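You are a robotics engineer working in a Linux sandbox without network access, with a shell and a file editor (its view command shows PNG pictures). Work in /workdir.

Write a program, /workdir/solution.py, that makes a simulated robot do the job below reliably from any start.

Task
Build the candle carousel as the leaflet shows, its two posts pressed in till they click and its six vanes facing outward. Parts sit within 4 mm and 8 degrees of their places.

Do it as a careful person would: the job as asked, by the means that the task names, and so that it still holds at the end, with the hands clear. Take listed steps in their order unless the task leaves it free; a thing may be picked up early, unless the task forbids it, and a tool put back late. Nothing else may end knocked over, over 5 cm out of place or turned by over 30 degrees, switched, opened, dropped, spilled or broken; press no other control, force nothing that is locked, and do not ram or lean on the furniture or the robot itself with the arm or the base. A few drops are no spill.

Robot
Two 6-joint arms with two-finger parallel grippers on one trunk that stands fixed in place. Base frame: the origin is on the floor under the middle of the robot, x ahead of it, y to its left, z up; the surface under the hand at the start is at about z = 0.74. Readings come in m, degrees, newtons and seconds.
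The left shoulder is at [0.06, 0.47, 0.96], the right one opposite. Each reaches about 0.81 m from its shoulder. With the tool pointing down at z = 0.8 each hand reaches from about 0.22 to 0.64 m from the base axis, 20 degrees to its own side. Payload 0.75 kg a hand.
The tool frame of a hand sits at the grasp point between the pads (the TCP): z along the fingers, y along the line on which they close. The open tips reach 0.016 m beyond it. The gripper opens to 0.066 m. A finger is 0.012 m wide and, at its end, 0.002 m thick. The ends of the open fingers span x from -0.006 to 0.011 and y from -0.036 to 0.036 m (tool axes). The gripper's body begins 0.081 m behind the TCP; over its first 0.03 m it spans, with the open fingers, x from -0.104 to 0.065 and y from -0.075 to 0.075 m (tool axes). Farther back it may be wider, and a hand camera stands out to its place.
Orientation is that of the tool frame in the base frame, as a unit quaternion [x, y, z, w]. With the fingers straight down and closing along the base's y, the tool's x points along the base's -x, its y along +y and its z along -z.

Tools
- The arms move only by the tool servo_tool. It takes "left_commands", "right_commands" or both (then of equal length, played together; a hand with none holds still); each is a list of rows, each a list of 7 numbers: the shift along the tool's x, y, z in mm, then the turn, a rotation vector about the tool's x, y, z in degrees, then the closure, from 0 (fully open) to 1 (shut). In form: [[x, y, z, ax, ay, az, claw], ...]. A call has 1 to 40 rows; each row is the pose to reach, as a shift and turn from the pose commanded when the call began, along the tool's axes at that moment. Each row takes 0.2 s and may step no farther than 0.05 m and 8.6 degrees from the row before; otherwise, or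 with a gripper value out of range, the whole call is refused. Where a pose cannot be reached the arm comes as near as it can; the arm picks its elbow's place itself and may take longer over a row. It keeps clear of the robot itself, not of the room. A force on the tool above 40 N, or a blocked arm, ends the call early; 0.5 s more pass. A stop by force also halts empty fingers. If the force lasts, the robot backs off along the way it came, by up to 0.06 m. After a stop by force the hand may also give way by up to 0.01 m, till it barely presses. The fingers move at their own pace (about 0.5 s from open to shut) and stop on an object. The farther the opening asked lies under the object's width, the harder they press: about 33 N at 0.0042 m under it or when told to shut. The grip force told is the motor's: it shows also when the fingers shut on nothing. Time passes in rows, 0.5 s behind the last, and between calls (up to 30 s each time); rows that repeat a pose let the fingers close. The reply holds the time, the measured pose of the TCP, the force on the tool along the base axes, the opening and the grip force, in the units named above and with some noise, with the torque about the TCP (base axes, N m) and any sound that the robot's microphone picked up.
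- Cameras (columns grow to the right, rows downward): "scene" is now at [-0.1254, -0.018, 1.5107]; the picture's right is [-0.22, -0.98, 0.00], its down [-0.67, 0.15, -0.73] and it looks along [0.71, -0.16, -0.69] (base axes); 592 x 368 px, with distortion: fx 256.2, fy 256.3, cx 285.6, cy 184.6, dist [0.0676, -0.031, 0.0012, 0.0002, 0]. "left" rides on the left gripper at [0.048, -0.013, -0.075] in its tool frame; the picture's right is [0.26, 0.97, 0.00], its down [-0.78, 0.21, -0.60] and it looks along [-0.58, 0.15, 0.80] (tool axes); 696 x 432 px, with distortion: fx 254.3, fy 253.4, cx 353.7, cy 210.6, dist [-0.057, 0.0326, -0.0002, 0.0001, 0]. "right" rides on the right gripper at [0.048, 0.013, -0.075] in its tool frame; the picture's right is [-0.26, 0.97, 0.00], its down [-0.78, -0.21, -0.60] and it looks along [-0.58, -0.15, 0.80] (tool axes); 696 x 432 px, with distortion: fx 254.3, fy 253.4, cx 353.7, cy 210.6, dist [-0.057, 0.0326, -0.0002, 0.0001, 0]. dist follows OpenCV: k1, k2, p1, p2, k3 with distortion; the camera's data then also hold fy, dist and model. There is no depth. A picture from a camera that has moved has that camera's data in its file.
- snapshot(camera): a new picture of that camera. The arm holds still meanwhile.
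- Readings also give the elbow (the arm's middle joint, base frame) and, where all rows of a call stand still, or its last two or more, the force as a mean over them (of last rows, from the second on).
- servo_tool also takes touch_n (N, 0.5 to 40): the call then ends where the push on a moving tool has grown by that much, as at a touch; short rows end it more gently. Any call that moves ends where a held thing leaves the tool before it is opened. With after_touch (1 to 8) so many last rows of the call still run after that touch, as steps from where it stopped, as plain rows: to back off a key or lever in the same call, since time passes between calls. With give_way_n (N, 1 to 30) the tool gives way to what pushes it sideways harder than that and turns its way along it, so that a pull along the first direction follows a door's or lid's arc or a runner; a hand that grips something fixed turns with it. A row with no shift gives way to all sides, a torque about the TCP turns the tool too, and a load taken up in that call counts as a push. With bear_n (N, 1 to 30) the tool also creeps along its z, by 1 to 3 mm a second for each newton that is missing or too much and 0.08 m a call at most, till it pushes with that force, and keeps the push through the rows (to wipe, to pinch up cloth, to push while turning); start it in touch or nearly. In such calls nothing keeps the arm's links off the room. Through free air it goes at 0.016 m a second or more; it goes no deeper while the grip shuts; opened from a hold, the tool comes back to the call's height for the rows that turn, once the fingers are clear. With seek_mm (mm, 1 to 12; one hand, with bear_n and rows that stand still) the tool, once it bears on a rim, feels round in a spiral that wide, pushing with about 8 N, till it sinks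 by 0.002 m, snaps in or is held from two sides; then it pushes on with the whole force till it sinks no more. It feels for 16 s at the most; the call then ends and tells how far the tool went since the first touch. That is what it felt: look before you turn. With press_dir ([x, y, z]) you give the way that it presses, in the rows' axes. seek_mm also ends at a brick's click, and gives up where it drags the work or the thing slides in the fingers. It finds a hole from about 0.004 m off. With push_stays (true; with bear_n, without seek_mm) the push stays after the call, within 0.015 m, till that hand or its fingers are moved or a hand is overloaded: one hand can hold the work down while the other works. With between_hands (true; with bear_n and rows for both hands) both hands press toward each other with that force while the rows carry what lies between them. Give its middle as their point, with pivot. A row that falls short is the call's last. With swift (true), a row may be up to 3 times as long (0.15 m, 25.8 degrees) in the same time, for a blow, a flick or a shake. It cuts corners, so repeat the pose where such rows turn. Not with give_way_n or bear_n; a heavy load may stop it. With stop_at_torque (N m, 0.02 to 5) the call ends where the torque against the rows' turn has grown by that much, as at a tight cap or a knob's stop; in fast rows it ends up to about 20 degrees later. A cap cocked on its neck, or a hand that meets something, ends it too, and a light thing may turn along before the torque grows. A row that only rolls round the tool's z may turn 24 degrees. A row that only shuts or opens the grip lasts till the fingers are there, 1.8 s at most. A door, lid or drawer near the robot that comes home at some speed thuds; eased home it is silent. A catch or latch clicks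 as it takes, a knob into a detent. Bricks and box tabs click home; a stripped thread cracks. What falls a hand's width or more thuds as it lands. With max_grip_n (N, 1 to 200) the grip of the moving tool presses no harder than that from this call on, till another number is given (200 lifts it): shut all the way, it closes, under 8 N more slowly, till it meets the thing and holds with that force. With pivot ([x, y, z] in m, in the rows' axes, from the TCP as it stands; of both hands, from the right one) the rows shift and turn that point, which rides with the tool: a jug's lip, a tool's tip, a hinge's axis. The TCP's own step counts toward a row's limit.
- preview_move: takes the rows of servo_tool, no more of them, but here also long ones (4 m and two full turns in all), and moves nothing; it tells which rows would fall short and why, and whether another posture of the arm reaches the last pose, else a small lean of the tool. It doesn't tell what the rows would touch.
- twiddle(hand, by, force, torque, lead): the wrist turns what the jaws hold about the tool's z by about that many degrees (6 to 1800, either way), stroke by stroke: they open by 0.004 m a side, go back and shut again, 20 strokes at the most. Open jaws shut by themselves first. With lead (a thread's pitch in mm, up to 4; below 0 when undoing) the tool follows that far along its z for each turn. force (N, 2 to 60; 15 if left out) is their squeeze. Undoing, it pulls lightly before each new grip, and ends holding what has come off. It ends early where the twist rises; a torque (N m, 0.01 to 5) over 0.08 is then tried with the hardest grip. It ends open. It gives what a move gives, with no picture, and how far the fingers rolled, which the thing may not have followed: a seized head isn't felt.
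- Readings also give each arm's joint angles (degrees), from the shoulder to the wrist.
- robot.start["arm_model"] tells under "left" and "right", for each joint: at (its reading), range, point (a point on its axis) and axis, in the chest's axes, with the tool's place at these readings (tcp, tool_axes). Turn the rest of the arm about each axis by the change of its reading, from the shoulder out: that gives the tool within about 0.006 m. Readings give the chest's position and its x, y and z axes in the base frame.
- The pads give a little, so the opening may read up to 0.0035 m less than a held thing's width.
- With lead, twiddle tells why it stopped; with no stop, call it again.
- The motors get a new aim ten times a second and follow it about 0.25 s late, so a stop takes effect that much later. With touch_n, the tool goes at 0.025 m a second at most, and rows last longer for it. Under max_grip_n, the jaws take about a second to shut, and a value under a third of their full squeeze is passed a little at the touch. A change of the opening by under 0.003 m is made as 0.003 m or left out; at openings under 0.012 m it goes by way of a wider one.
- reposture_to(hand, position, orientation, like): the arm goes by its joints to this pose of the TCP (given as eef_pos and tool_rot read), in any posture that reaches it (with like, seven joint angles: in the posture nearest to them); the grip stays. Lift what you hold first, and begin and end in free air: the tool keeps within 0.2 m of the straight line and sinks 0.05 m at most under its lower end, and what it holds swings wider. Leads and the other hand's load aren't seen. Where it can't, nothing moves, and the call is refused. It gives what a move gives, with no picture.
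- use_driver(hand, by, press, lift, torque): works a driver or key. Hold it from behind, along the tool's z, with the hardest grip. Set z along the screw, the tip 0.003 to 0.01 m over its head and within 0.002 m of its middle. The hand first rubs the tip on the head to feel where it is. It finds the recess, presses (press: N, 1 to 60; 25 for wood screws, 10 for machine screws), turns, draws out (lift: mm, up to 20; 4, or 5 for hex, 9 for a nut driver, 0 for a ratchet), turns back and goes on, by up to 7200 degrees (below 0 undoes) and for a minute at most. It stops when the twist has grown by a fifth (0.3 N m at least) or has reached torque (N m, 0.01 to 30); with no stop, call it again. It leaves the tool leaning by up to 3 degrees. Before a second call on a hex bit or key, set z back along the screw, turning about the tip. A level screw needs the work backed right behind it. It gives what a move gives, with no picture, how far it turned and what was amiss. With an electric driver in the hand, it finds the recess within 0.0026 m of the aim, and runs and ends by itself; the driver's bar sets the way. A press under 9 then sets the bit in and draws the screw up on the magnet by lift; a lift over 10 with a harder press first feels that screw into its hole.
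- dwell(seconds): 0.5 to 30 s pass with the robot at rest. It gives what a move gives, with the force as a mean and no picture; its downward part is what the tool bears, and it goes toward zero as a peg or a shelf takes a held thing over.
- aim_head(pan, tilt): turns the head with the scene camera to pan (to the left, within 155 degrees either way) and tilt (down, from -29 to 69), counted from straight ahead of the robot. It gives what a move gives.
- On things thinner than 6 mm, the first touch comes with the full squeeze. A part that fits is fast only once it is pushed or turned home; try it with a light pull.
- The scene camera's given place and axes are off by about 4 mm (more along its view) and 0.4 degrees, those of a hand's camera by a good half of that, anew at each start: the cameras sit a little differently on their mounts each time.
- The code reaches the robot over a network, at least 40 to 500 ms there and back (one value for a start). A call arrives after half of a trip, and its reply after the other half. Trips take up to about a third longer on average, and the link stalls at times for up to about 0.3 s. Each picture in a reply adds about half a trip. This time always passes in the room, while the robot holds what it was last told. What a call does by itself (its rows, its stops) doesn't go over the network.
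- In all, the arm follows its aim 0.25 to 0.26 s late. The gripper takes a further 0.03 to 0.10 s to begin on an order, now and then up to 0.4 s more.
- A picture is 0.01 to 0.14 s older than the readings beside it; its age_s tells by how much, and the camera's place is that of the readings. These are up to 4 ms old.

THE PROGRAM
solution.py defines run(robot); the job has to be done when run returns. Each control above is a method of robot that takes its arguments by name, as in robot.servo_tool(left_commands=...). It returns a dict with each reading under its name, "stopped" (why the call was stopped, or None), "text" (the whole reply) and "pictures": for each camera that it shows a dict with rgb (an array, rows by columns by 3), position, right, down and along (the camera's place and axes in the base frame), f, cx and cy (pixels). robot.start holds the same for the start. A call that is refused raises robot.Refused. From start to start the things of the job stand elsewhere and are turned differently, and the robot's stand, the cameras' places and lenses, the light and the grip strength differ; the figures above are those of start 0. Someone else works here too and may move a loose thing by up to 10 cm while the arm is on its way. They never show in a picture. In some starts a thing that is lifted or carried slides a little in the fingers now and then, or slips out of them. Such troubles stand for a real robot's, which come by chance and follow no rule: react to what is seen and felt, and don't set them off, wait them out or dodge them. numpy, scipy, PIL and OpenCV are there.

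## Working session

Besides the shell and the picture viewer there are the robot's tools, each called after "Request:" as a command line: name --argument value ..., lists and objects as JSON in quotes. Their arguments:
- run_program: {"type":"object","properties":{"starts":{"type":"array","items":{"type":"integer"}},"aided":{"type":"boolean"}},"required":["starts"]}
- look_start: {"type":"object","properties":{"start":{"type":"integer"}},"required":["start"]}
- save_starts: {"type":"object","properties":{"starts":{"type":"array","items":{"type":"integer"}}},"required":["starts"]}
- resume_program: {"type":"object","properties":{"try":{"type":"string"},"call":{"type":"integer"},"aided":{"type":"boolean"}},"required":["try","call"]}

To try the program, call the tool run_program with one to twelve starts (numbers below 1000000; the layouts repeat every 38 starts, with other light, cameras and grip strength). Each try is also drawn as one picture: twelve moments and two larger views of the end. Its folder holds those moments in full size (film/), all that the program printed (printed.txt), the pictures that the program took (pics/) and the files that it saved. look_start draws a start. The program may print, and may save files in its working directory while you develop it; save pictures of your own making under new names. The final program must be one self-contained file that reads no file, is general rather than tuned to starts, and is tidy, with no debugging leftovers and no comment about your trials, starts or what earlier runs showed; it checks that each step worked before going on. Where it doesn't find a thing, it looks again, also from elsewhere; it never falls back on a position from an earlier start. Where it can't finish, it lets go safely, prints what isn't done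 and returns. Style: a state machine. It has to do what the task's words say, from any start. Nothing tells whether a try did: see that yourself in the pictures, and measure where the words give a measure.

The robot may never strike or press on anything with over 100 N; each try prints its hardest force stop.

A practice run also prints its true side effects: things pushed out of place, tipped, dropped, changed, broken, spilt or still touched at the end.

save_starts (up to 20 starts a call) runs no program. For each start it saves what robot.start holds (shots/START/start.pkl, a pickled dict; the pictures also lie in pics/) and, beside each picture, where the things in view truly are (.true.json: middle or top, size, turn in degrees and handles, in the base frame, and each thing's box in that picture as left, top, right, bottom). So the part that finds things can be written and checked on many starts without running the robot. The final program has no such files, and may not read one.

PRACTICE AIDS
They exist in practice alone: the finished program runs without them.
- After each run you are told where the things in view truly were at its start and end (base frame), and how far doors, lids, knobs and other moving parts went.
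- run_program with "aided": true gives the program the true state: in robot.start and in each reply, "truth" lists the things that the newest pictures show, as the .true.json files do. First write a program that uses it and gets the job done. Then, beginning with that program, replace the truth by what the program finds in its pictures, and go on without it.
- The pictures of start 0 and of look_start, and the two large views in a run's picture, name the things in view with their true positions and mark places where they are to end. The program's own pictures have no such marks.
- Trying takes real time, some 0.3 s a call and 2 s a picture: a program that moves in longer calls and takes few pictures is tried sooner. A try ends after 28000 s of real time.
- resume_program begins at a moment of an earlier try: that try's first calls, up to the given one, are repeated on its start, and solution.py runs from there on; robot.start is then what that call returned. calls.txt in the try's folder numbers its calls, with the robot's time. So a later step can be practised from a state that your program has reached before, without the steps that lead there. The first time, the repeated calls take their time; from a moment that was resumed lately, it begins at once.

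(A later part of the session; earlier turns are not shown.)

View /workdir/runs/012_start36/film.png

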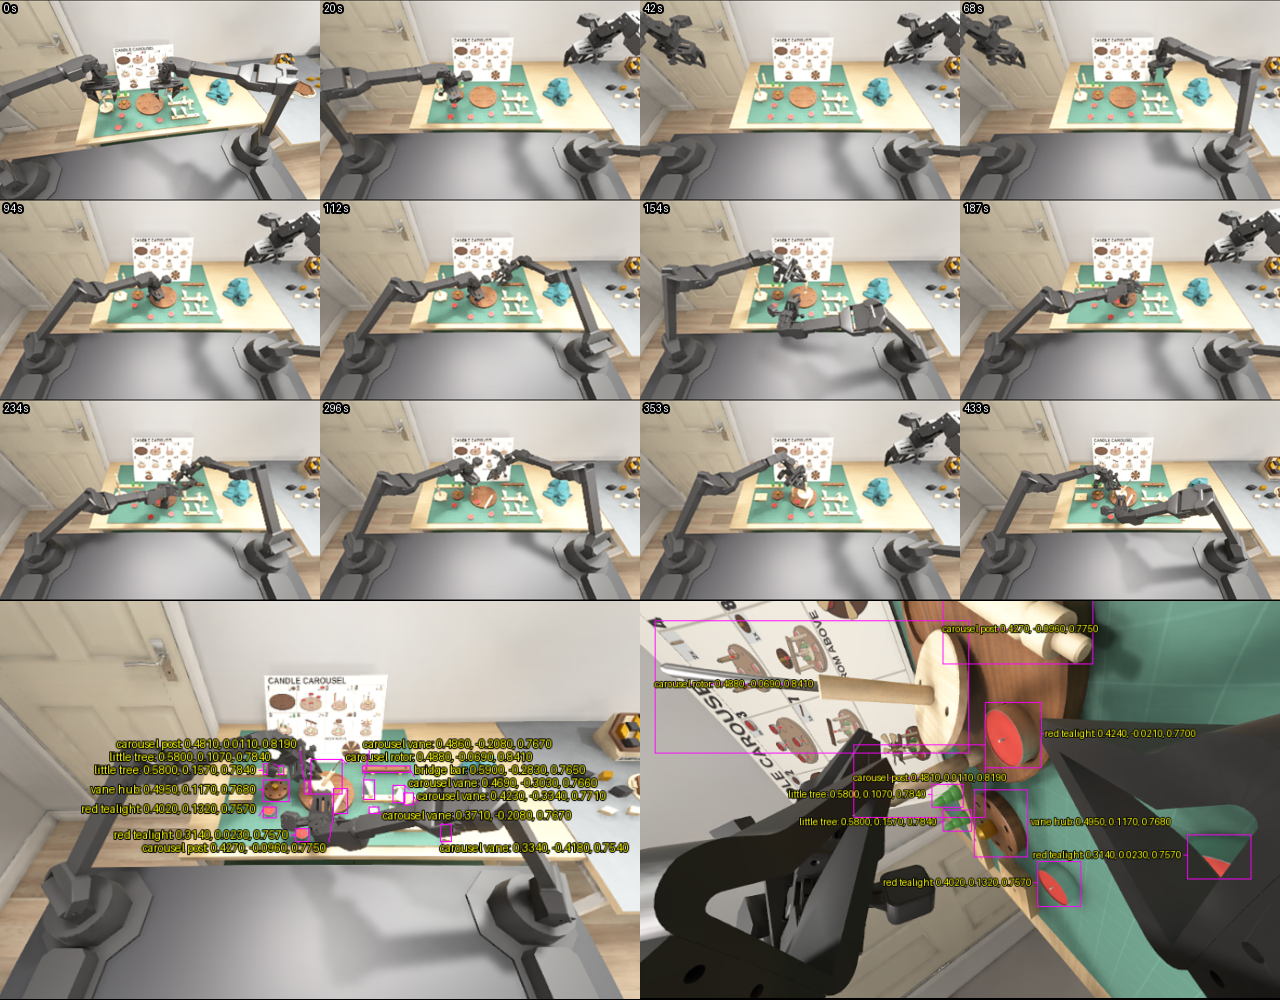

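```bash
cd /workdir; ls; wc -l src/*.py dev/*.py
```

```text
dev
dump.py
dump2.py
pics
runs
shots
solution.py
src
start0
    86 src/a_geom.py
   152 src/b_shape.py
   140 src/c_models.py
   208 src/d_view.py
   193 src/e_arm.py
   141 src/f_plan.py
   171 src/g_shop.py
    12 dev/an1.py
    26 dev/an2.py
    27 dev/an3.py
    35 dev/an4.py
    20 dev/an5.py
    16 dev/an6.py
    37 dev/an7.py
    15 dev/an8.py
    74 dev/ba.py
    24 dev/base0.py
     4 dev/build.py
    35 dev/e1.py
    25 dev/e2.py
    13 dev/e3.py
    17 dev/g1.py
     9 dev/g2.py
    12 dev/g3.py
     8 dev/g4.py
    18 dev/g5.py
    27 dev/gr1.py
    22 dev/gr2.py
    64 dev/kin0.py
    31 dev/lib.py
    14 dev/lib2.py
    55 dev/models0.py
    16 dev/mont.py
    14 dev/plot.py
    20 dev/rect0.py
    14 dev/show.py
    47 dev/spy.py
     6 dev/t1.py
    32 dev/t2.py
    95 dev/x.py
  1975 total
```

```bash
cd /workdir; cat src/a_geom.py src/b_shape.py src/c_models.py
```

```text
import collections
import functools
import itertools

import cv2
import numpy as np
from scipy.spatial import ConvexHull
from scipy.spatial.transform import Rotation

# ----------------------------------------------------------------------------- poses

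MM = 0.001
DEG = np.pi / 180
X, Y, Z = np.eye(3)
DOWN = np.diag([-1.0, 1.0, -1.0])


def turn(axis, angle=1.0):
    vector = np.multiply.outer(angle, axis)
    return Rotation.from_rotvec(vector.reshape(-1, 3)).as_matrix().reshape(*vector.shape, 3)


def turn_of(R):
    return Rotation.from_matrix(R.reshape(-1, 3, 3)).as_rotvec().reshape(R.shape[:-1])


def euler(order, *angles):
    return functools.reduce(np.matmul, (turn(np.eye(3)["XYZ".index(k)], a) for k, a in zip(order, angles)))


def pose(R=np.eye(3), p=(0, 0, 0)):
    R, p = np.asarray(R, float), np.asarray(p, float)
    T = np.zeros(np.broadcast_shapes(R.shape[:-2], p.shape[:-1]) + (4, 4))
    T[..., :3, :3], T[..., :3, 3], T[..., 3, 3] = R, p, 1
    return T


def inv(T):
    R = np.swapaxes(T[..., :3, :3], -1, -2)
    return pose(R, -(R @ T[..., :3, 3:])[..., 0])


def apply(T, P):
    """Carries a point, or rows of points, by one pose or a stack of them."""
    P = np.asarray(P, float)
    if P.ndim == 1:
        return T[..., :3, :3] @ P + T[..., :3, 3]
    return P @ np.swapaxes(T[..., :3, :3], -1, -2) + T[..., None, :3, 3]


def shifted(T, d):
    return pose(T[..., :3, :3], T[..., :3, 3] + d)


def nudged(T, d):
    """Shifts a pose by d[:3] and turns it by d[3:] about its own origin, in outer axes."""
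    return pose(turn(d[..., 3:]) @ T[..., :3, :3], T[..., :3, 3] + d[..., :3])


def gap(T, T0):
    """The nudge that leads from T0 to T."""
    turned = turn_of(T[..., :3, :3] @ np.swapaxes(T0[..., :3, :3], -1, -2))
    return np.concatenate([T[..., :3, 3] - T0[..., :3, 3], turned], -1)


def about(point, R):
    return pose(R, point - R @ point)


def norm(v):
    return np.linalg.norm(v, axis=-1)


def unit(v):
    return v / np.maximum(norm(v), 1e-12)[..., None]


def angle(a, b):
    return np.arccos(np.clip(np.sum(unit(a) * unit(b), -1), -1, 1))


def aligning(a, b):
    """The least turn that lays direction a on direction b."""
    return turn(unit(np.cross(a, b)) * angle(a, b))


# ----------------------------------------------------------------------------- shapes

COMPASS = unit(np.array([d for d in itertools.product((-1.0, 0.0, 1.0), repeat=3) if any(d)]))


class Shape:
    """A rigid thing made of convex solids, with the edges that a camera sees. Built in mm."""

    def __init__(self, step):
        self.step = step
        self.solids, self.hulls = [], []
        self.edges = np.zeros((0, 13))  # point, tangent, the two faces' normals, weight
        self.limbs = np.zeros((0, 7))   # axis x and y, radius, height, normal (r, z), side

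    def solid(self, corners):
        corners = np.asarray(corners, float) * MM
        hull = ConvexHull(corners)
        planes = hull.equations[np.unique(hull.equations.round(5), axis=0, return_index=True)[1]]
        bevels = np.c_[COMPASS, -(corners @ COMPASS.T).max(0)][(COMPASS @ planes[:, :3].T).max(1) < 0.95]
        self.solids.append((planes, np.vstack([planes, bevels]), corners.min(0), corners.max(0)))
        self.hulls.append((hull, self.step * MM))

    def _edge(self, P, tangent, n1, n2, weight=1.0):
        rows = [np.broadcast_to(v, P.shape) for v in (P * MM, unit(tangent), n1, n2)]
        self.edges = np.vstack([self.edges, np.c_[(*rows, np.full(len(P), weight))]])

    def _count(self, length, least=1):
        return max(least, int(length / self.step + 0.43))

    def line(self, a, b, n1=Z, n2=-Z, weight=1.0, least=1):
        a, b = np.array(a, float), np.array(b, float)
        n = self._count(norm(b - a), least)
        self._edge(a + np.outer((np.arange(n) + 0.5) / n, b - a), b - a, n1, n2, weight)

    def ring(self, r, z, at=(0, 0), n1=(0, 1), n2=(0, 1), weight=1.0):
        n = self._count(2 * np.pi * r, 12)
        out = turn(Z, (np.arange(n) + 0.5) * 2 * np.pi / n)[:, :, 0]
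        self._edge(out * r + [*at, z], np.cross(Z, out), out * n1[0] + Z * n1[1], out * n2[0] + Z * n2[1], weight)

    def square(self, side, z, at, spin=0.0, weight=1.0):
        P = np.array([[1, 1, 0], [-1, 1, 0], [-1, -1, 0], [1, -1, 0]]) * side / 2 @ turn(Z, spin).T + [*at, z]
        for a, b in zip(P, np.roll(P, -1, 0)):
            self.line(a, b, Z, Z, weight, least=2)

    def prism(self, outline, z0, z1, R=np.eye(3), p=(0, 0, 0), hidden=(), weight=1.0):
        """A convex, anticlockwise outline drawn out from z0 to z1, then turned and shifted."""
        lo, hi = (np.c_[outline, np.full(len(outline), z)] @ R.T + p for z in (z0, z1))
        up, ahead = R[:, 2], np.roll(lo, -1, 0) - lo
        sides = unit(np.cross(ahead, up))
        self.solid(np.vstack([lo, hi]))
        for i, side in enumerate(sides):
            for face, normal in ((lo, -up), (hi, up)):
                if i not in hidden and not (face is hi and "top" in hidden):
                    self.line(face[i], face[i] + ahead[i], side, normal, weight)
            if side @ sides[i - 1] < 0.5 and i not in hidden and (i - 1) % len(lo) not in hidden:
                self.line(lo[i], hi[i], side, sides[i - 1], weight)

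    def box(self, x0, x1, y0, y1, z0, z1, **more):
        self.prism([(x0, y0), (x1, y0), (x1, y1), (x0, y1)], z0, z1, **more)

    def lathe(self, profile, at=(0, 0), weight=1.0):
        """A turned body from its (radius, height) profile, listed from the bottom up."""
        profile = np.array(profile, float)
        steps = np.diff(profile, axis=0)
        normals = unit(np.c_[steps[:, 1], -steps[:, 0]])
        for i, (a, b) in enumerate(zip(profile, profile[1:])):
            if b[1] > a[1] + 0.01:
                sides = 12 if a[0] < 12 else 24
                out = turn(Z, np.arange(sides) * 2 * np.pi / sides)[:, :, 0]
                self.solid(np.vstack([out * r + [*at, z] for r, z in (a, b)]))
                n = self._count(norm(b - a))
                for k, side in itertools.product(range(n), (-1, 1)):
                    point = np.r_[at, a + (b - a) * (k + 0.5) / n] * MM
                    self.limbs = np.vstack([self.limbs, np.r_[point, normals[i], side]])
            if i and normals[i - 1] @ normals[i] < 0.9 and steps[i - 1] @ normals[i] > 0:
                self.ring(a[0], a[1], at, normals[i - 1], normals[i], weight)

    def done(self):
        self.corners = np.vstack([hull.points for hull, _ in self.hulls])
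        self.low, self.high = self.corners.min(0), self.corners.max(0)
        self.middle = (self.low + self.high) / 2
        self.radius = norm(self.corners - self.middle).max()
        return self

    def skin(self):
        """Points spread over the surface, about one step apart."""
        spread = [self.corners]
        for hull, step in self.hulls:
            dense = []
            for a, b, c in hull.points[hull.simplices]:
                n = int(2 * max(norm(b - a), norm(c - a), norm(c - b)) / step) + 1
                u, v = (np.array(np.triu_indices(n + 1)) / n)[..., None]
                dense.append(a + u * (b - a) + (1 - v) * (c - a))
            dense = np.vstack(dense)
            dense = dense[np.argsort(-norm(dense - dense.mean(0)))]
            spread.append(dense[np.unique(np.floor(dense / step), axis=0, return_index=True)[1]])
        spread = np.vstack(spread)
        return spread[self.distance(spread, 0.01) > -1.5 * MM]

    def distance(self, P, far):
        """How far points lie outside (below nil: inside), up to `far`."""
        least = np.full(len(P), far)
        close = np.flatnonzero(np.all((P > self.low - far) & (P < self.high + far), 1))
        P = P[close]
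        for _, planes, low, high in self.solids if len(P) else ():
            near = np.all((P > low - far) & (P < high + far), 1)
            least[close[near]] = np.minimum(least[close[near]], (P[near] @ planes[:, :3].T + planes[:, 3]).max(1))
        return least

    def outline(self, eye):
        """Edge points that face an eye: places, tangents, weights and outward normals (nil on creases)."""
        P, tangent, n1, n2 = (self.edges[:, i:i + 3] for i in (0, 3, 6, 9))
        sight = unit(eye - P)
        f1, f2 = np.sum(n1 * sight, 1), np.sum(n2 * sight, 1)
        rim = np.minimum(f1, f2) < 0
        crease = np.where(np.sum(n1 * n2, 1) > 0.99, 1.0, 0.4) * (np.minimum(f1, f2) > 0.15)
        weight = self.edges[:, 12] * np.where(rim, np.maximum(f1, f2) > 0, crease)
        out = (n1 + n2) * rim[:, None]
        if len(self.limbs):
            ax, ay, r, z, nr, nz, side = self.limbs.T
            cos = (r - nz * (eye[2] - z) / nr) / np.maximum(np.hypot(eye[0] - ax, eye[1] - ay), 1e-6)
            phi = np.arctan2(eye[1] - ay, eye[0] - ax) + side * np.arccos(np.clip(cos, -1, 1))
            c, s = np.cos(phi), np.sin(phi)
            P = np.vstack([P, np.c_[ax + r * c, ay + r * s, z]])
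            tangent = np.vstack([tangent, np.c_[-nz * c, -nz * s, nr]])
            out = np.vstack([out, np.c_[nr * c, nr * s, nz]])
            weight = np.r_[weight, np.abs(cos) < 0.95]
        return P, tangent, weight, out

    def hides(self, P, eye, grow=-0.3 * MM):
        """Which points this shape hides from the eye (both in its own frame)."""
        hidden = np.zeros(len(P), bool)
        ray = P - eye
        length2 = np.maximum(np.sum(ray * ray, 1), 1e-12)

        def passing(middle, radius):
            t = np.clip(ray @ (middle - eye) / length2, 0, 1)
            return np.flatnonzero(~hidden & (norm(eye - middle + ray * t[:, None]) < radius + max(grow, 0)))

        for planes, _, low, high in self.solids if len(passing(self.middle, self.radius)) else ():
            near = passing((low + high) / 2, norm(high - low) / 2)
            if len(near):
                at_point = P[near] @ planes[:, :3].T + planes[:, 3] - grow
                at_eye = planes[:, :3] @ eye + planes[:, 3] - grow
                t = at_point / np.where(at_point == at_eye, 1e-12, at_point - at_eye)
                enter = np.where(at_point > 0, np.where(at_eye > 0, 2, t), 0).max(1)
                leave = np.where((at_point <= 0) & (at_eye > 0), t, 1).min(1)
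                hidden[near] = enter < leave
        return hidden


# ----------------------------------------------------------------------------- the kit
# The world frame lies on the mat under the middle of the base, x toward the leaflet. Sizes in mm.

MAT_HEIGHT = 0.749
MAT = (-200, 359, -350, 350)
MAT_THICK = 9
BASE_TOP = 17
RECESSES = [(x, y) for x in (58.15, -58.15) for y in (40.7, -40.7)]
POST_HOLES = [(0, 72), (0, -72)]
TREE_HOLES = [(29, 0), (-29, 0)]
VANE_RING = 33
HUB_TOP = 15.2
BLADE = turn(X, 25.5 * DEG)
BLADE_HEIGHT = 27


def kit_shape():
    s = Shape(5)
    s.lathe([(0, 0), (96.3, 0), (96.3, BASE_TOP), (0, BASE_TOP)])
    for radius, holes in ((20.2, RECESSES), (3.9, POST_HOLES), (2.9, [(0, 0)])):
        for at in holes:
            s.ring(radius, BASE_TOP, at)
    for x in (-140, -25):
        s.box(x - 12.1, x + 12.1, -305, -125, 0, 15.6)
        for y in (-150, -215, -280):
            s.square(7.2, 15.6, (x, y))
    s.box(84.1, 116.3, 140, 345, 0, 15.5)
    s.box(-35, 25, 250, 330, 0, 17.6)
    for y in (-175, -275):
        s.box(90.3, 130, y - 5.9, y + 5.9, 0, 11.6)
    s.step = 10
    s.box(*MAT, -MAT_THICK, 0)
    s.box(0, 3, -210, 210, 0, 300, R=turn(Y, 30 * DEG), p=(156.9, 0, 5.5))
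    return s.done()


def corners(x0, x1, y0, y1, *heights):
    return list(itertools.product((x0, x1), (y0, y1), heights))


def room_shape():
    """What else the hands keep off: the table, the leaflet's stand and whatever lies beside the mat."""
    s = Shape(50)
    s.solid(corners(-245, 500, -900, 900, -60, -MAT_THICK))
    s.solid(corners(160, 340, -210, 210, 0) + corners(310, 340, -210, 210, 262))
    s.solid(corners(-100, 500, -900, -440, -MAT_THICK, 60))
    return s.done()


def turned_shape(step, *profile):
    s = Shape(step)
    s.lathe([(0, profile[0][1]), *profile, (0, profile[-1][1])])
    return s


def rotor_shape():
    s = turned_shape(4, (2.5, 0), (2.5, 19.1), (43, 19.1), (43, 25.3), (7, 25.3), (7, 99.2), (2.9, 99.2), (2.9, 160))
    for at in TREE_HOLES:
        s.ring(2.9, 25.3, at)
    return s


def bridge_shape():
    s = Shape(4)
    s.box(-12.05, 12.05, -85, 85, 0, 8.8)
    for radius, at in ((3.4, (0, 0)), (4.1, POST_HOLES[0]), (4.1, POST_HOLES[1])):
        s.ring(radius, 8.8, at)
    return s


def hub_shape():
    s = turned_shape(3.5, (42.6, 0), (42.6, HUB_TOP), (9.6, HUB_TOP), (9.6, 33.2), (5.9, 38))
    for spin in np.arange(6) * 60 * DEG:
        s.square(7.3, HUB_TOP, VANE_RING * turn(Z, spin)[:2, 0], spin)
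    return s


def vane_shape():
    s = Shape(2.5)
    s.box(-3.3, 3.3, -3.3, 3.3, 0, 14, hidden=("top",))
    s.box(-5.85, 5.85, -5.85, 5.85, 14, 35.8)
    half = [(5.85, 5.4), (57.2, 18.4), (63.8, 16.7), (68, 10.7)]
    s.prism([(x, -w) for x, w in half] + half[::-1], -1, 1, BLADE, (0, 0, BLADE_HEIGHT), hidden=(7,))
    return s


KIT, ROOM = kit_shape(), room_shape()
SHAPES = {
    "tealight": turned_shape(3, (18.9, 0), (19, 15.7)).done(),
    "post": turned_shape(3, (3.8, 0), (3.8, 11.3), (8, 11.3), (8, 117.7), (3.8, 117.7), (3.8, 129)).done(),
    "rotor": rotor_shape().done(),
    "tree": turned_shape(2.5, (2.6, 0), (2.6, 7.7), (11.7, 7.7), (9.7, 20.7), (7.2, 33.8), (5.9, 42.5), (0.3, 52)).done(),
    "bridge": bridge_shape().done(),
    "hub": hub_shape().done(),
    "vane": vane_shape().done(),
}


# ----------------------------------------------------------------------------- the robot's shape

def finger_shape():
    """The finger on the tool's +y side, shut."""
    cuts = [corners(-3.5, 7.5, 0.2, 2, 16), corners(-10.5, 10.5, 1.4, 9.5, 0), corners(-25.5, 16.5, 4, 26, -35),
            corners(-29, 25, 4.5, 29, -42) + corners(-32, 26, 5, 30, -52) + corners(-28, 21, 5.5, 30, -58),
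            corners(-25, 19, 6, 30, -80)]
    s = Shape(0)
    for s.step, piece in ((2.5, cuts[0] + cuts[1]), (5, cuts[1] + cuts[2]), (10, cuts[2] + cuts[3]),
                          (14, corners(-25, 19, 5.5, 30, -58) + cuts[4])):
        s.solid(piece)
    return s


def mirrored(shape):
    s = Shape(0)
    for hull, step in shape.hulls:
        s.step = step / MM
        s.solid(hull.points * [1, -1, 1] / MM)
    return s


def palm_shape():
    """The rail, the two cameras and the wrist."""
    s = Shape(14)
    s.solid(corners(-34, 20, -77, 77, -78, -106))
    s.solid(corners(15, 64, -27, 27, -69, -93))
    s.solid(corners(-104, -62, -24, 24, -90, -132) + corners(-62, -34, -24, 24, -104, -126))
    s.step = 22
    s.solid(corners(-38, 30, -32, 32, -106, -215))
    return s


FINGERS = finger_shape().done(), mirrored(finger_shape()).done()
PALM = palm_shape().done()
UPPER_ARM = turned_shape(35, (55, 0), (50, 340)).done()
FOREARM = turned_shape(25, (45, -30), (36, 320)).done()
DECK = Shape(100)
DECK.solid(corners(-300, 130, -600, 600, 0, 835))
DECK.done()
```

```bash
cd /workdir; cat src/d_view.py src/e_arm.py
```

```text
# ----------------------------------------------------------------------------- pictures

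BINS = 8


class Frame:
    """A pose that a fit may change, held to `prior` by the 6 x 6 matrix `hold`; None fixes it."""

    def __init__(self, T, hold=None):
        self.T, self.prior, self.hold = T.copy(), T.copy(), hold


class Body(Frame):
    """A shape at a pose; it hides what lies behind it or within `halo` of that."""

    def __init__(self, shape, T, hold=None, halo=-0.3 * MM):
        super().__init__(T, hold)
        self.shape, self.halo = shape, halo


def holding(shift, spin, R=np.eye(3), lever=(0, 0, 0)):
    """The hold for a pose known to `shift` mm, at `lever` from its origin, and to `spin` degrees.

    Each is one number, or three along the axes of R.
    """
    spread = np.r_[np.ones(3) * shift * MM, np.ones(3) * spin * DEG]
    hold = np.kron(np.eye(2), R.T)
    hold[:3, 3:] = R.T @ np.cross(np.eye(3), lever).T
    return hold / spread[:, None]


def camera_pose(picture):
    axes = np.array([picture["right"], picture["down"], picture["along"]]).T
    return pose(Rotation.from_matrix(axes).as_matrix(), picture["position"])


class View(Frame):
    """A picture freed of its distortion, with the camera's pose and the strength of its edges."""

    def __init__(self, picture, T=None, hold=None, arm=None):
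        super().__init__(camera_pose(picture) if T is None else T, hold)
        self.arm = arm
        self.f = np.array([picture["f"], picture.get("fy", picture["f"])])
        self.c = np.array([picture["cx"], picture["cy"]])
        K = np.array([[self.f[0], 0, self.c[0]], [0, self.f[1], self.c[1]], [0, 0, 1]])
        self.size = np.array(picture["rgb"].shape[1::-1])
        u, v = cv2.initUndistortRectifyMap(K, np.array(picture.get("dist", np.zeros(5)), float), None, K,
                                           tuple(self.size), cv2.CV_32FC1)
        self.rgb = cv2.remap(np.ascontiguousarray(picture["rgb"]), u, v, cv2.INTER_CUBIC, None, cv2.BORDER_REPLICATE)
        self.free = (u > 2) & (v > 2) & (u < self.size[0] - 3) & (v < self.size[1] - 3)
        self.soft = cv2.GaussianBlur(np.sqrt(self.rgb.astype(np.float32) + 10), (0, 0), 0.8)
        self._strength = {}
        self.screens = []  # the robot's own parts as they stood

    def project(self, P, T=None):
        """Pixels and depths of points, for this camera's pose or others."""
        Q = apply(inv(self.T if T is None else T), P)
        return Q[..., :2] / np.maximum(Q[..., 2:], 1e-3) * self.f + self.c, Q[..., 2]

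    def rays(self, uv):
        xy = (np.asarray(uv, float) - self.c) / self.f
        return unit(np.concatenate([xy, np.ones_like(xy[..., :1])], -1)) @ self.T[:3, :3].T

    def on_level(self, uv, z):
        ray = self.rays(uv)
        return self.T[:3, 3] + ray * ((z - self.T[2, 3]) / np.minimum(ray[..., 2], -1e-3))[..., None]

    def at(self, layer, uv, outside=0):
        u, v = np.rint(uv[..., 0]).astype(int), np.rint(uv[..., 1]).astype(int)
        inside = (u >= 0) & (v >= 0) & (u < self.size[0]) & (v < self.size[1])
        return np.where(inside, layer[v * inside, u * inside], outside)

    def strength(self, slack):
        """For each of BINS directions, how sure an edge across it lies within `slack` pixels."""
        if slack not in self._strength:
            if slack == 0:
                gx, gy = (cv2.Sobel(self.soft, cv2.CV_32F, *d, scale=1 / 8) for d in ((1, 0), (0, 1)))
                xx, yy, xy = (cv2.GaussianBlur((a * b).mean(2), (0, 0), 0.7) for a, b in ((gx, gx), (gy, gy), (gx, gy)))
                size = np.sqrt(np.hypot(xx - yy, 2 * xy))
                floor = 0.03 + 2.5 * np.median(size[self.free])
                sure = size ** 2 / (size ** 2 + floor ** 2) * size / (cv2.dilate(size, np.ones((5, 5))) + 1e-6)
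                twice = np.arctan2(2 * xy, xx - yy)
                layers = [sure * np.maximum(np.cos(twice - 2 * np.pi * k / BINS), 0) ** 2 for k in range(BINS)]
            else:
                disc = cv2.getStructuringElement(cv2.MORPH_ELLIPSE, (2 * slack + 1,) * 2)
                layers = [cv2.GaussianBlur(cv2.dilate(layer, disc), (0, 0), 0.6 * slack) for layer in self.strength(0)]
            self._strength[slack] = np.array(layers, np.float32)
        return self._strength[slack]

    def response(self, uv, normal, slack, unseen):
        """Edge strength at pixels across the given normals; `unseen` where the picture shows nothing."""
        u, v = np.rint(uv[..., 0]).astype(int), np.rint(uv[..., 1]).astype(int)
        inside = (u >= 0) & (v >= 0) & (u < self.size[0]) & (v < self.size[1])
        u, v = u * inside, v * inside
        k = np.rint(np.arctan2(normal[..., 1], normal[..., 0]) * BINS / np.pi).astype(int) % BINS
        return np.where(inside & self.free[v, u], self.strength(slack)[k, v, u], unseen)

    def normals(self, P, tangent, T=None):
        uv, depth = self.project(P, T)
        along = self.project(P + tangent * 1e-4, T)[0] - uv
        return uv, unit(along[..., ::-1] * [1, -1]), depth, norm(along) * depth / (1e-4 * self.f[0])

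    def edges_of(self, body, others=()):
        """The body's edge points that show here: their numbers, places, tangents and weights."""
        P, tangent, weight, _ = body.shape.outline(apply(inv(body.T), self.T[:3, 3]))
        P, tangent = apply(body.T, P), tangent @ body.T[:3, :3].T
        uv, _, depth, spread = self.normals(P, tangent)
        keep = np.flatnonzero((weight > 0) & (depth > 0.02) & (spread > 0.25) & self.at(self.free, uv, False))
        keep = keep[self.shows(P[keep], [body] + [other for other in others if other is not body])]
        return keep, P[keep], tangent[keep], weight[keep]

    def shows(self, P, others=()):
        """Which points neither the robot nor the other bodies hide."""
        clear = np.ones(len(P), bool)
        for other in (*self.screens, *others):
            back = inv(other.T)
            clear[clear] = ~other.shape.hides(apply(back, P[clear]), apply(back, self.T[:3, 3]), other.halo)
        return clear

    def covered(self, bodies, grow=0):
        """The pixels that bodies cover."""
        mask = np.zeros(self.free.shape, np.uint8)
        for body in bodies:
            for hull, _ in body.shape.hulls:
                Q = apply(inv(self.T) @ body.T, hull.points)
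                front, behind = Q[Q[:, 2] > 0.005], Q[Q[:, 2] <= 0.005]
                if len(front):
                    cut = front[:, None] + (behind - front[:, None]) * ((front[:, None, 2:] - 0.005)
                                                                        / (front[:, None, 2:] - behind[:, 2:]))
                    Q = np.vstack([front, cut.reshape(-1, 3)])
                    cv2.fillConvexPoly(mask, cv2.convexHull((Q[:, :2] / Q[:, 2:] * self.f + self.c).astype(np.int32)), 1)
        return cv2.dilate(mask, np.ones((2 * grow + 1,) * 2)) > 0

    def find_edges(self, uv, normal, reach):
        """For each pixel, how far along its normal the likeliest edge lies, and how sure that is."""
        n = int(reach) + 2
        steps = np.arange(-n, n + 1, dtype=float)
        line = uv[:, None] + normal[:, None] * steps[:, None]
        side = (normal[:, ::-1] * [1, -1])[:, None]
        profile = sum(cv2.remap(self.soft, (line + k * side).astype(np.float32), None, cv2.INTER_LINEAR, None,
                                cv2.BORDER_REPLICATE) for k in (-1.5, 0, 1.5)) / 3
        slope = np.sqrt(np.mean((profile[:, 2:] - profile[:, :-2]) ** 2, 2)) / 2
        before, size, after = slope[:, :-2], slope[:, 1:-1], slope[:, 2:]
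        place = steps[2:-2] + np.clip(0.5 * (after - before) / np.maximum(2 * size - before - after, 1e-6), -1, 1)
        sure = size ** 2 / (size ** 2 + 0.1 ** 2) * (size >= before) * (size > after)
        sure = sure * self.at(self.free, line[:, 2:-2], False)
        best = np.argmax(sure * size ** 0.3 * np.exp(-0.5 * (place / (0.6 * reach)) ** 2), 1)
        rows = np.arange(len(uv))
        return place[rows, best], sure[rows, best]

    def pull(self, P, normal):
        """How many pixels along its normal each point moves per metre of shift."""
        Q = apply(inv(self.T), P)
        g = normal * self.f / Q[:, 2:]
        return np.c_[g, -np.sum(g * Q[:, :2], 1) / Q[:, 2]] @ self.T[:3, :3].T


def fit(views, bodies, others=(), reaches=(6, 4, 3, 2, 2), noise=2.0):
    """Moves the free views and bodies till the bodies' edges lie on the pictures' edges."""
    free = [frame for frame in (*views, *bodies) if frame.hold is not None]
    slot = {id(frame): slice(6 * i, 6 * i + 6) for i, frame in enumerate(free)}
    for reach in reaches:
        matches = []
        for view, body in itertools.product(views, bodies):
            if view.hold is not None or body.hold is not None:
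                _, P, tangent, weight = view.edges_of(body, (*bodies, *others))
                if len(P):
                    uv, normal = view.normals(P, tangent)[:2]
                    offset, sure = view.find_edges(uv, normal, reach)
                    matches.append((view, body, apply(inv(body.T), P), normal, np.sum(uv * normal, 1) + offset,
                                    weight * sure))
        for _ in range(3):
            H, g = np.zeros((6 * len(free),) * 2), np.zeros(6 * len(free))
            for frame in free:
                s = slot[id(frame)]
                H[s, s] = frame.hold.T @ frame.hold
                g[s] = H[s, s] @ gap(frame.prior, frame.T)
            for view, body, local, normal, goal, weight in matches:
                P = apply(body.T, local)
                miss = goal - np.sum(view.project(P)[0] * normal, 1)
                w = weight / (1 + (miss / (0.3 * reach)) ** 2) / noise ** 2
                pull = view.pull(P, normal)
                parts = [(slot[id(frame)], sign * np.c_[pull, np.cross(P - frame.T[:3, 3], pull)])
                         for frame, sign in ((view, -1), (body, 1)) if frame.hold is not None]
                for s, J in parts:
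                    g[s] += J.T @ (w * miss)
                    for s2, J2 in parts:
                        H[s, s2] += (J.T * w) @ J2
            step = np.linalg.solve(H, g)
            for frame in free:
                frame.T = nudged(frame.T, step[slot[id(frame)]])
    spread = np.linalg.inv(H)
    for frame in free:
        frame.spread = spread[slot[id(frame)], slot[id(frame)]]


def agreement(views, body, others=(), within=1.2):
    """The share of a body's visible edge points that lie on edges of the pictures, and their number."""
    hits = count = 0.0
    for view in views:
        _, P, tangent, weight = view.edges_of(body, others)
        if len(P):
            offset, sure = view.find_edges(*view.normals(P, tangent)[:2], 2)
            hits += np.sum(weight * sure * (np.abs(offset) < within))
            count += weight.sum()
    return hits / max(count, 1), count


# ----------------------------------------------------------------------------- arms

SHOULDERS = {"left": np.array([0.06, 0.47, 0.96]), "right": np.array([0.06, -0.47, 0.96])}
UPPER, BEND, FORE, HAND = np.hypot(0.3, 0.05955), np.arctan2(0.05955, 0.3), 0.3, 0.1997
LIMITS = np.array([[-120, -95, 20, -160, 10, -168], [120, 66, 160, 160, 120, 168]]) * DEG
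FULL_OPENING = 0.066
STIFFNESS = np.array([43, 265, 227, 10.4, 37, 10.4])           # N m a radian
MASSES = (0.8, (0, 0, 0.18)), (0.75, (0, 0, 0.15)), (0.85, (-0.008, 0, -0.115))
SAG = np.array([0, 0.17, 0.1, 0.6, 0.45, 0.6]) * DEG            # for each N m of weight
FRICTION = np.array([0.13, 0.55, 0.38, 0.18, 0.22, 0.18]) * DEG
LOADED_FRICTION = np.array([0, 0.075, 0, 0, 0, 0]) * DEG
CALIBRATION = np.array([7 * MM] * 3 + [0.6 * DEG] * 3 + [3 * DEG] * 6 + [2 * MM] * 3 + [0.25 * DEG] * 3)
STEADINESS = np.diag([0.3 * MM] * 3 + [0.06 * DEG] * 3) ** 2


def links(q):
    """The poses of upper arm, forearm and tool, seen from the shoulder."""
    q = np.moveaxis(q, -1, 0)
    upper, fore = euler("ZY", q[0], q[1] + BEND), euler("ZY", q[0], q[1] + q[2])
    hand = fore @ euler("ZYZ", *q[3:])
    elbow = upper[..., 2] * UPPER
    return pose(upper), pose(fore, elbow), pose(hand, elbow + fore[..., 2] * FORE + hand[..., 2] * HAND)


def joints_for(T):
    """The joint angles that give a tool pose seen from the shoulder; NaN where it is out of reach."""
    x, y, z = np.moveaxis(T[..., :3, 3] - T[..., :3, 2] * HAND, -1, 0)
    cos = (x * x + y * y + z * z - UPPER ** 2 - FORE ** 2) / (2 * UPPER * FORE)
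    bend, swing = np.arccos(np.clip(cos, -1, 1)), np.arctan2(y, x)
    lean = np.arctan2(np.hypot(x, y), z) - np.arctan2(FORE * np.sin(bend), UPPER + FORE * np.cos(bend))
    M = np.swapaxes(euler("ZY", swing, lean + bend), -1, -2) @ T[..., :3, :3]
    q = np.stack([swing, lean - BEND, bend + BEND, np.arctan2(M[..., 1, 2], M[..., 0, 2]),
                  np.arccos(np.clip(M[..., 2, 2], -1, 1)), np.arctan2(M[..., 2, 1], -M[..., 2, 0])], -1)
    return np.where((cos > 1)[..., None], np.nan, q)


def jacobian(q):
    return gap(links(q + 1e-6 * np.eye(6))[2], links(q)[2]).T / 1e-6


def lead(q, slack):
    """How far the joints' aims lie beyond their angles, against the arm's weight and their friction."""
    probes = np.asarray(q)[..., None, :] + np.vstack([np.zeros(6), 1e-6 * np.eye(6)])
    energy = 9.81 * sum(mass * apply(T, middle)[..., 2] for T, (mass, middle) in zip(links(probes), MASSES))
    burden = (energy[..., 1:] - energy[..., :1]) / 1e-6
    return SAG * burden + slack * (FRICTION + LOADED_FRICTION * np.abs(burden))


def hand_bodies(T, opening):
    fingers = [Body(shape, T @ pose(p=Y * side * opening / 2), halo=1 * MM) for shape, side in zip(FINGERS, (1, -1))]
    return fingers + [Body(PALM, T, halo=3 * MM)]


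class Arm:
    """One arm: where it truly is, as its camera has taught, and how to move it against its friction."""

    def __init__(self, robot, side):
        self.robot, self.side = robot, side
        self.shoulder = pose(p=SHOULDERS[side])
        self.stand = self.shoulder.copy()
        self.errors = np.zeros(18)  # of the stand, the joints' zeros and the camera's mount
        self.doubt = np.diag(CALIBRATION ** 2)
        self.sightings = []
        self.slack = np.zeros(6)    # from -1 to 1: which way each joint's friction is taken up
        self.rest = np.array([-15 * np.sign(SHOULDERS[side][1]), -25, 100, 0, 85, 0]) * DEG
        self.claw = 0.0
        self.held = None
        self.read(robot.start)
        self.aim = self.q + lead(self.q, 0)
        self.mount = inv(self.reading) @ camera_pose(robot.start["pictures"][side])

    def read(self, reply):
        self.reply = reply
        self.reading = pose(Rotation.from_quat(reply[self.side + "_tool_rot"]).as_matrix(), reply[self.side + "_eef_pos"])
        self.q = joints_for(inv(self.shoulder) @ self.reading)
        self.opening = reply[self.side + "_grip_width"]

    def links(self, q=None, errors=None):
        errors = self.errors if errors is None else errors
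        stand = nudged(self.stand, errors[..., :6])
        return [stand @ T for T in links((self.q if q is None else q) + errors[..., 6:12])]

    def tool(self, q=None):
        return self.links(q)[2]

    def lens(self, errors=None):
        """The camera's pose in the tool frame."""
        return nudged(self.mount, (self.errors if errors is None else errors)[..., 12:])

    def solve(self, T):
        """Joint readings for tool poses in the world; NaN where the joints' ranges forbid them."""
        q = joints_for(inv(nudged(self.stand, self.errors[:6])) @ T) - self.errors[6:12]
        return np.where(np.all((q > LIMITS[0]) & (q < LIMITS[1]), -1, keepdims=True), q, np.nan)

    def bodies(self):
        upper, fore, tool = self.links()
        return hand_bodies(tool, self.opening) + [Body(UPPER_ARM, upper, halo=5 * MM), Body(FOREARM, fore, halo=5 * MM)]

    def camera(self, q):
        """The camera's pose at joint readings q, and how it changes with each of the errors."""
        errors = self.errors + np.vstack([np.zeros(18), 1e-6 * np.eye(18)])
        T = self.links(np.asarray(q)[..., None, :], errors)[2] @ self.lens(errors)
        return T[..., 0, :, :], np.swapaxes(gap(T[..., 1:, :, :], T[..., :1, :, :]), -1, -2) / 1e-6

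    def vagueness(self):
        """How far the tool may lie from where it is thought to be."""
        J = self.camera(self.q)[1][:3]
        return np.sqrt(np.linalg.eigvalsh(J @ self.doubt @ J.T)[-1])

    def learn(self, q, T, spread):
        """Fits the errors anew, with one more sighting of the camera's true pose."""
        self.sightings.append((q, T, np.linalg.inv(spread + STEADINESS)))
        q, T, weight = map(np.array, zip(*self.sightings))
        for _ in range(3):
            expected, J = self.camera(q)
            miss = gap(T, expected)
            trust = 1 / (1 + np.einsum("ni,nij,nj->n", miss, weight, miss) / 30 * (len(q) > 5))
            JW = np.swapaxes(J, 1, 2) @ weight * trust[:, None, None]
            self.doubt = np.linalg.inv((JW @ J).sum(0) + np.diag(CALIBRATION ** -2))
            self.errors = self.errors + self.doubt @ (np.einsum("nij,nj->i", JW, miss) - self.errors / CALIBRATION ** 2)

    def send(self, goals, **options):
        """Moves the joints' aims through the given ones, a row each where the rows' limits allow."""
        aims = [self.aim]
        for goal in goals:
            for n in itertools.count(1):
                steps = np.linspace(aims[-1], goal, n + 1)
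                T = links(steps)[2]
                step = gap(T[1:], T[:-1])
                if norm(step[:, :3]).max() < 0.049 and norm(step[:, 3:]).max() < 8.4 * DEG:
                    break
            aims += list(steps[1:])
        T = links(np.array(aims))[2]
        for first in range(0, len(T) - 1, 40):
            rows = inv(T[first]) @ T[first + 1:first + 41]
            rows = np.c_[rows[:, :3, 3] / MM, turn_of(rows[:, :3, :3]) / DEG, np.full(len(rows), self.claw)]
            self.read(self.robot.servo_tool(**{self.side + "_commands": rows.tolist()}, **options))
            self.aim = aims[first + len(rows)]
            if self.reply["stopped"]:
                self.slack, self.aim = np.zeros(6), self.q + lead(self.q, 0)
                break

    def follow(self, path, speed=1.0, boldness=1.0, touching=False, start=None):
        """Moves through joint readings, taking up each joint's friction the way it is to go.

        A move that may end `touching` something keeps its push, which the next move gives up.
        """
        path = np.vstack([self.q if start is None else start, path])
        fine = np.vstack([np.linspace(a, b, 8, endpoint=False) for a, b in zip(path, path[1:])] + [path[-1]])
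        T = links(fine)[2]
        step = gap(T[1:], T[:-1])
        length = np.r_[0, np.cumsum(np.maximum(norm(step[:, :3]) / 0.044, norm(step[:, 3:]) / (7.6 * DEG)) + 1e-9)]
        pace = np.ones(int(np.ceil(length[-1] / speed)))
        pace = np.r_[0.5, pace, 0.5, 0.2] if len(pace) > 1 and speed > 0.2 else pace
        marks = np.r_[0, np.cumsum(pace)] / pace.sum() * length[-1]
        rows = np.stack([np.interp(marks, length, column) for column in fine.T], 1)
        slack = [self.slack]
        for change in np.diff(rows, axis=0):
            eager = boldness * np.clip(np.abs(change) / (0.06 * DEG), 0, 1)
            slack.append(slack[-1] + eager * (np.sign(change) - slack[-1]))
        self.slack = slack[-1]
        self.send(rows + lead(rows, np.array([slack[1]] + slack[1:])))
        if not touching and not self.reply["stopped"]:
            idle = lead(self.q, 0)
            moved = ((self.q - path[0]) * self.slack > 0.2 * DEG) & (np.abs(self.slack) > 0.7)
            felt = np.clip((self.aim - self.q - idle) / (lead(self.q, 1) - idle), -1, 1)
            self.slack = np.where(moved, np.sign(self.slack), felt)
            self.aim = self.q + lead(self.q, self.slack)

    def line(self, T, speed=0.25, **options):
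        """Moves the tool straight to a pose; False if the way leads out of reach."""
        start = self.tool()
        way = gap(T, start)
        n = 1 + int(max(norm(way[:3]) / 0.012, norm(way[3:]) / (3 * DEG)))
        path = self.solve(nudged(start, np.outer(np.arange(1, n + 1) / n, way)))
        if np.isnan(path).any() or np.abs(np.diff(np.vstack([self.q, path]), axis=0)).max() > 60 * DEG:
            return False
        self.follow(path, speed, **options)
        return True

    def settle(self, T, within=0.7 * MM, tries=4):
        for _ in range(tries):
            way = gap(T, self.tool())
            way[3:] *= norm(way[3:]) > 0.6 * DEG
            if norm(way[:3]) + 0.04 * norm(way[3:]) < within or not self.line(nudged(self.tool(), way), boldness=0.85):
                break

    def grip(self, opening, force=200):
        self.claw = float(np.clip(1 - opening / FULL_OPENING, 0, 1))
        rows = [[0.0] * 6 + [self.claw]] * 2
        self.read(self.robot.servo_tool(**{self.side + "_commands": rows}, max_grip_n=force))
```

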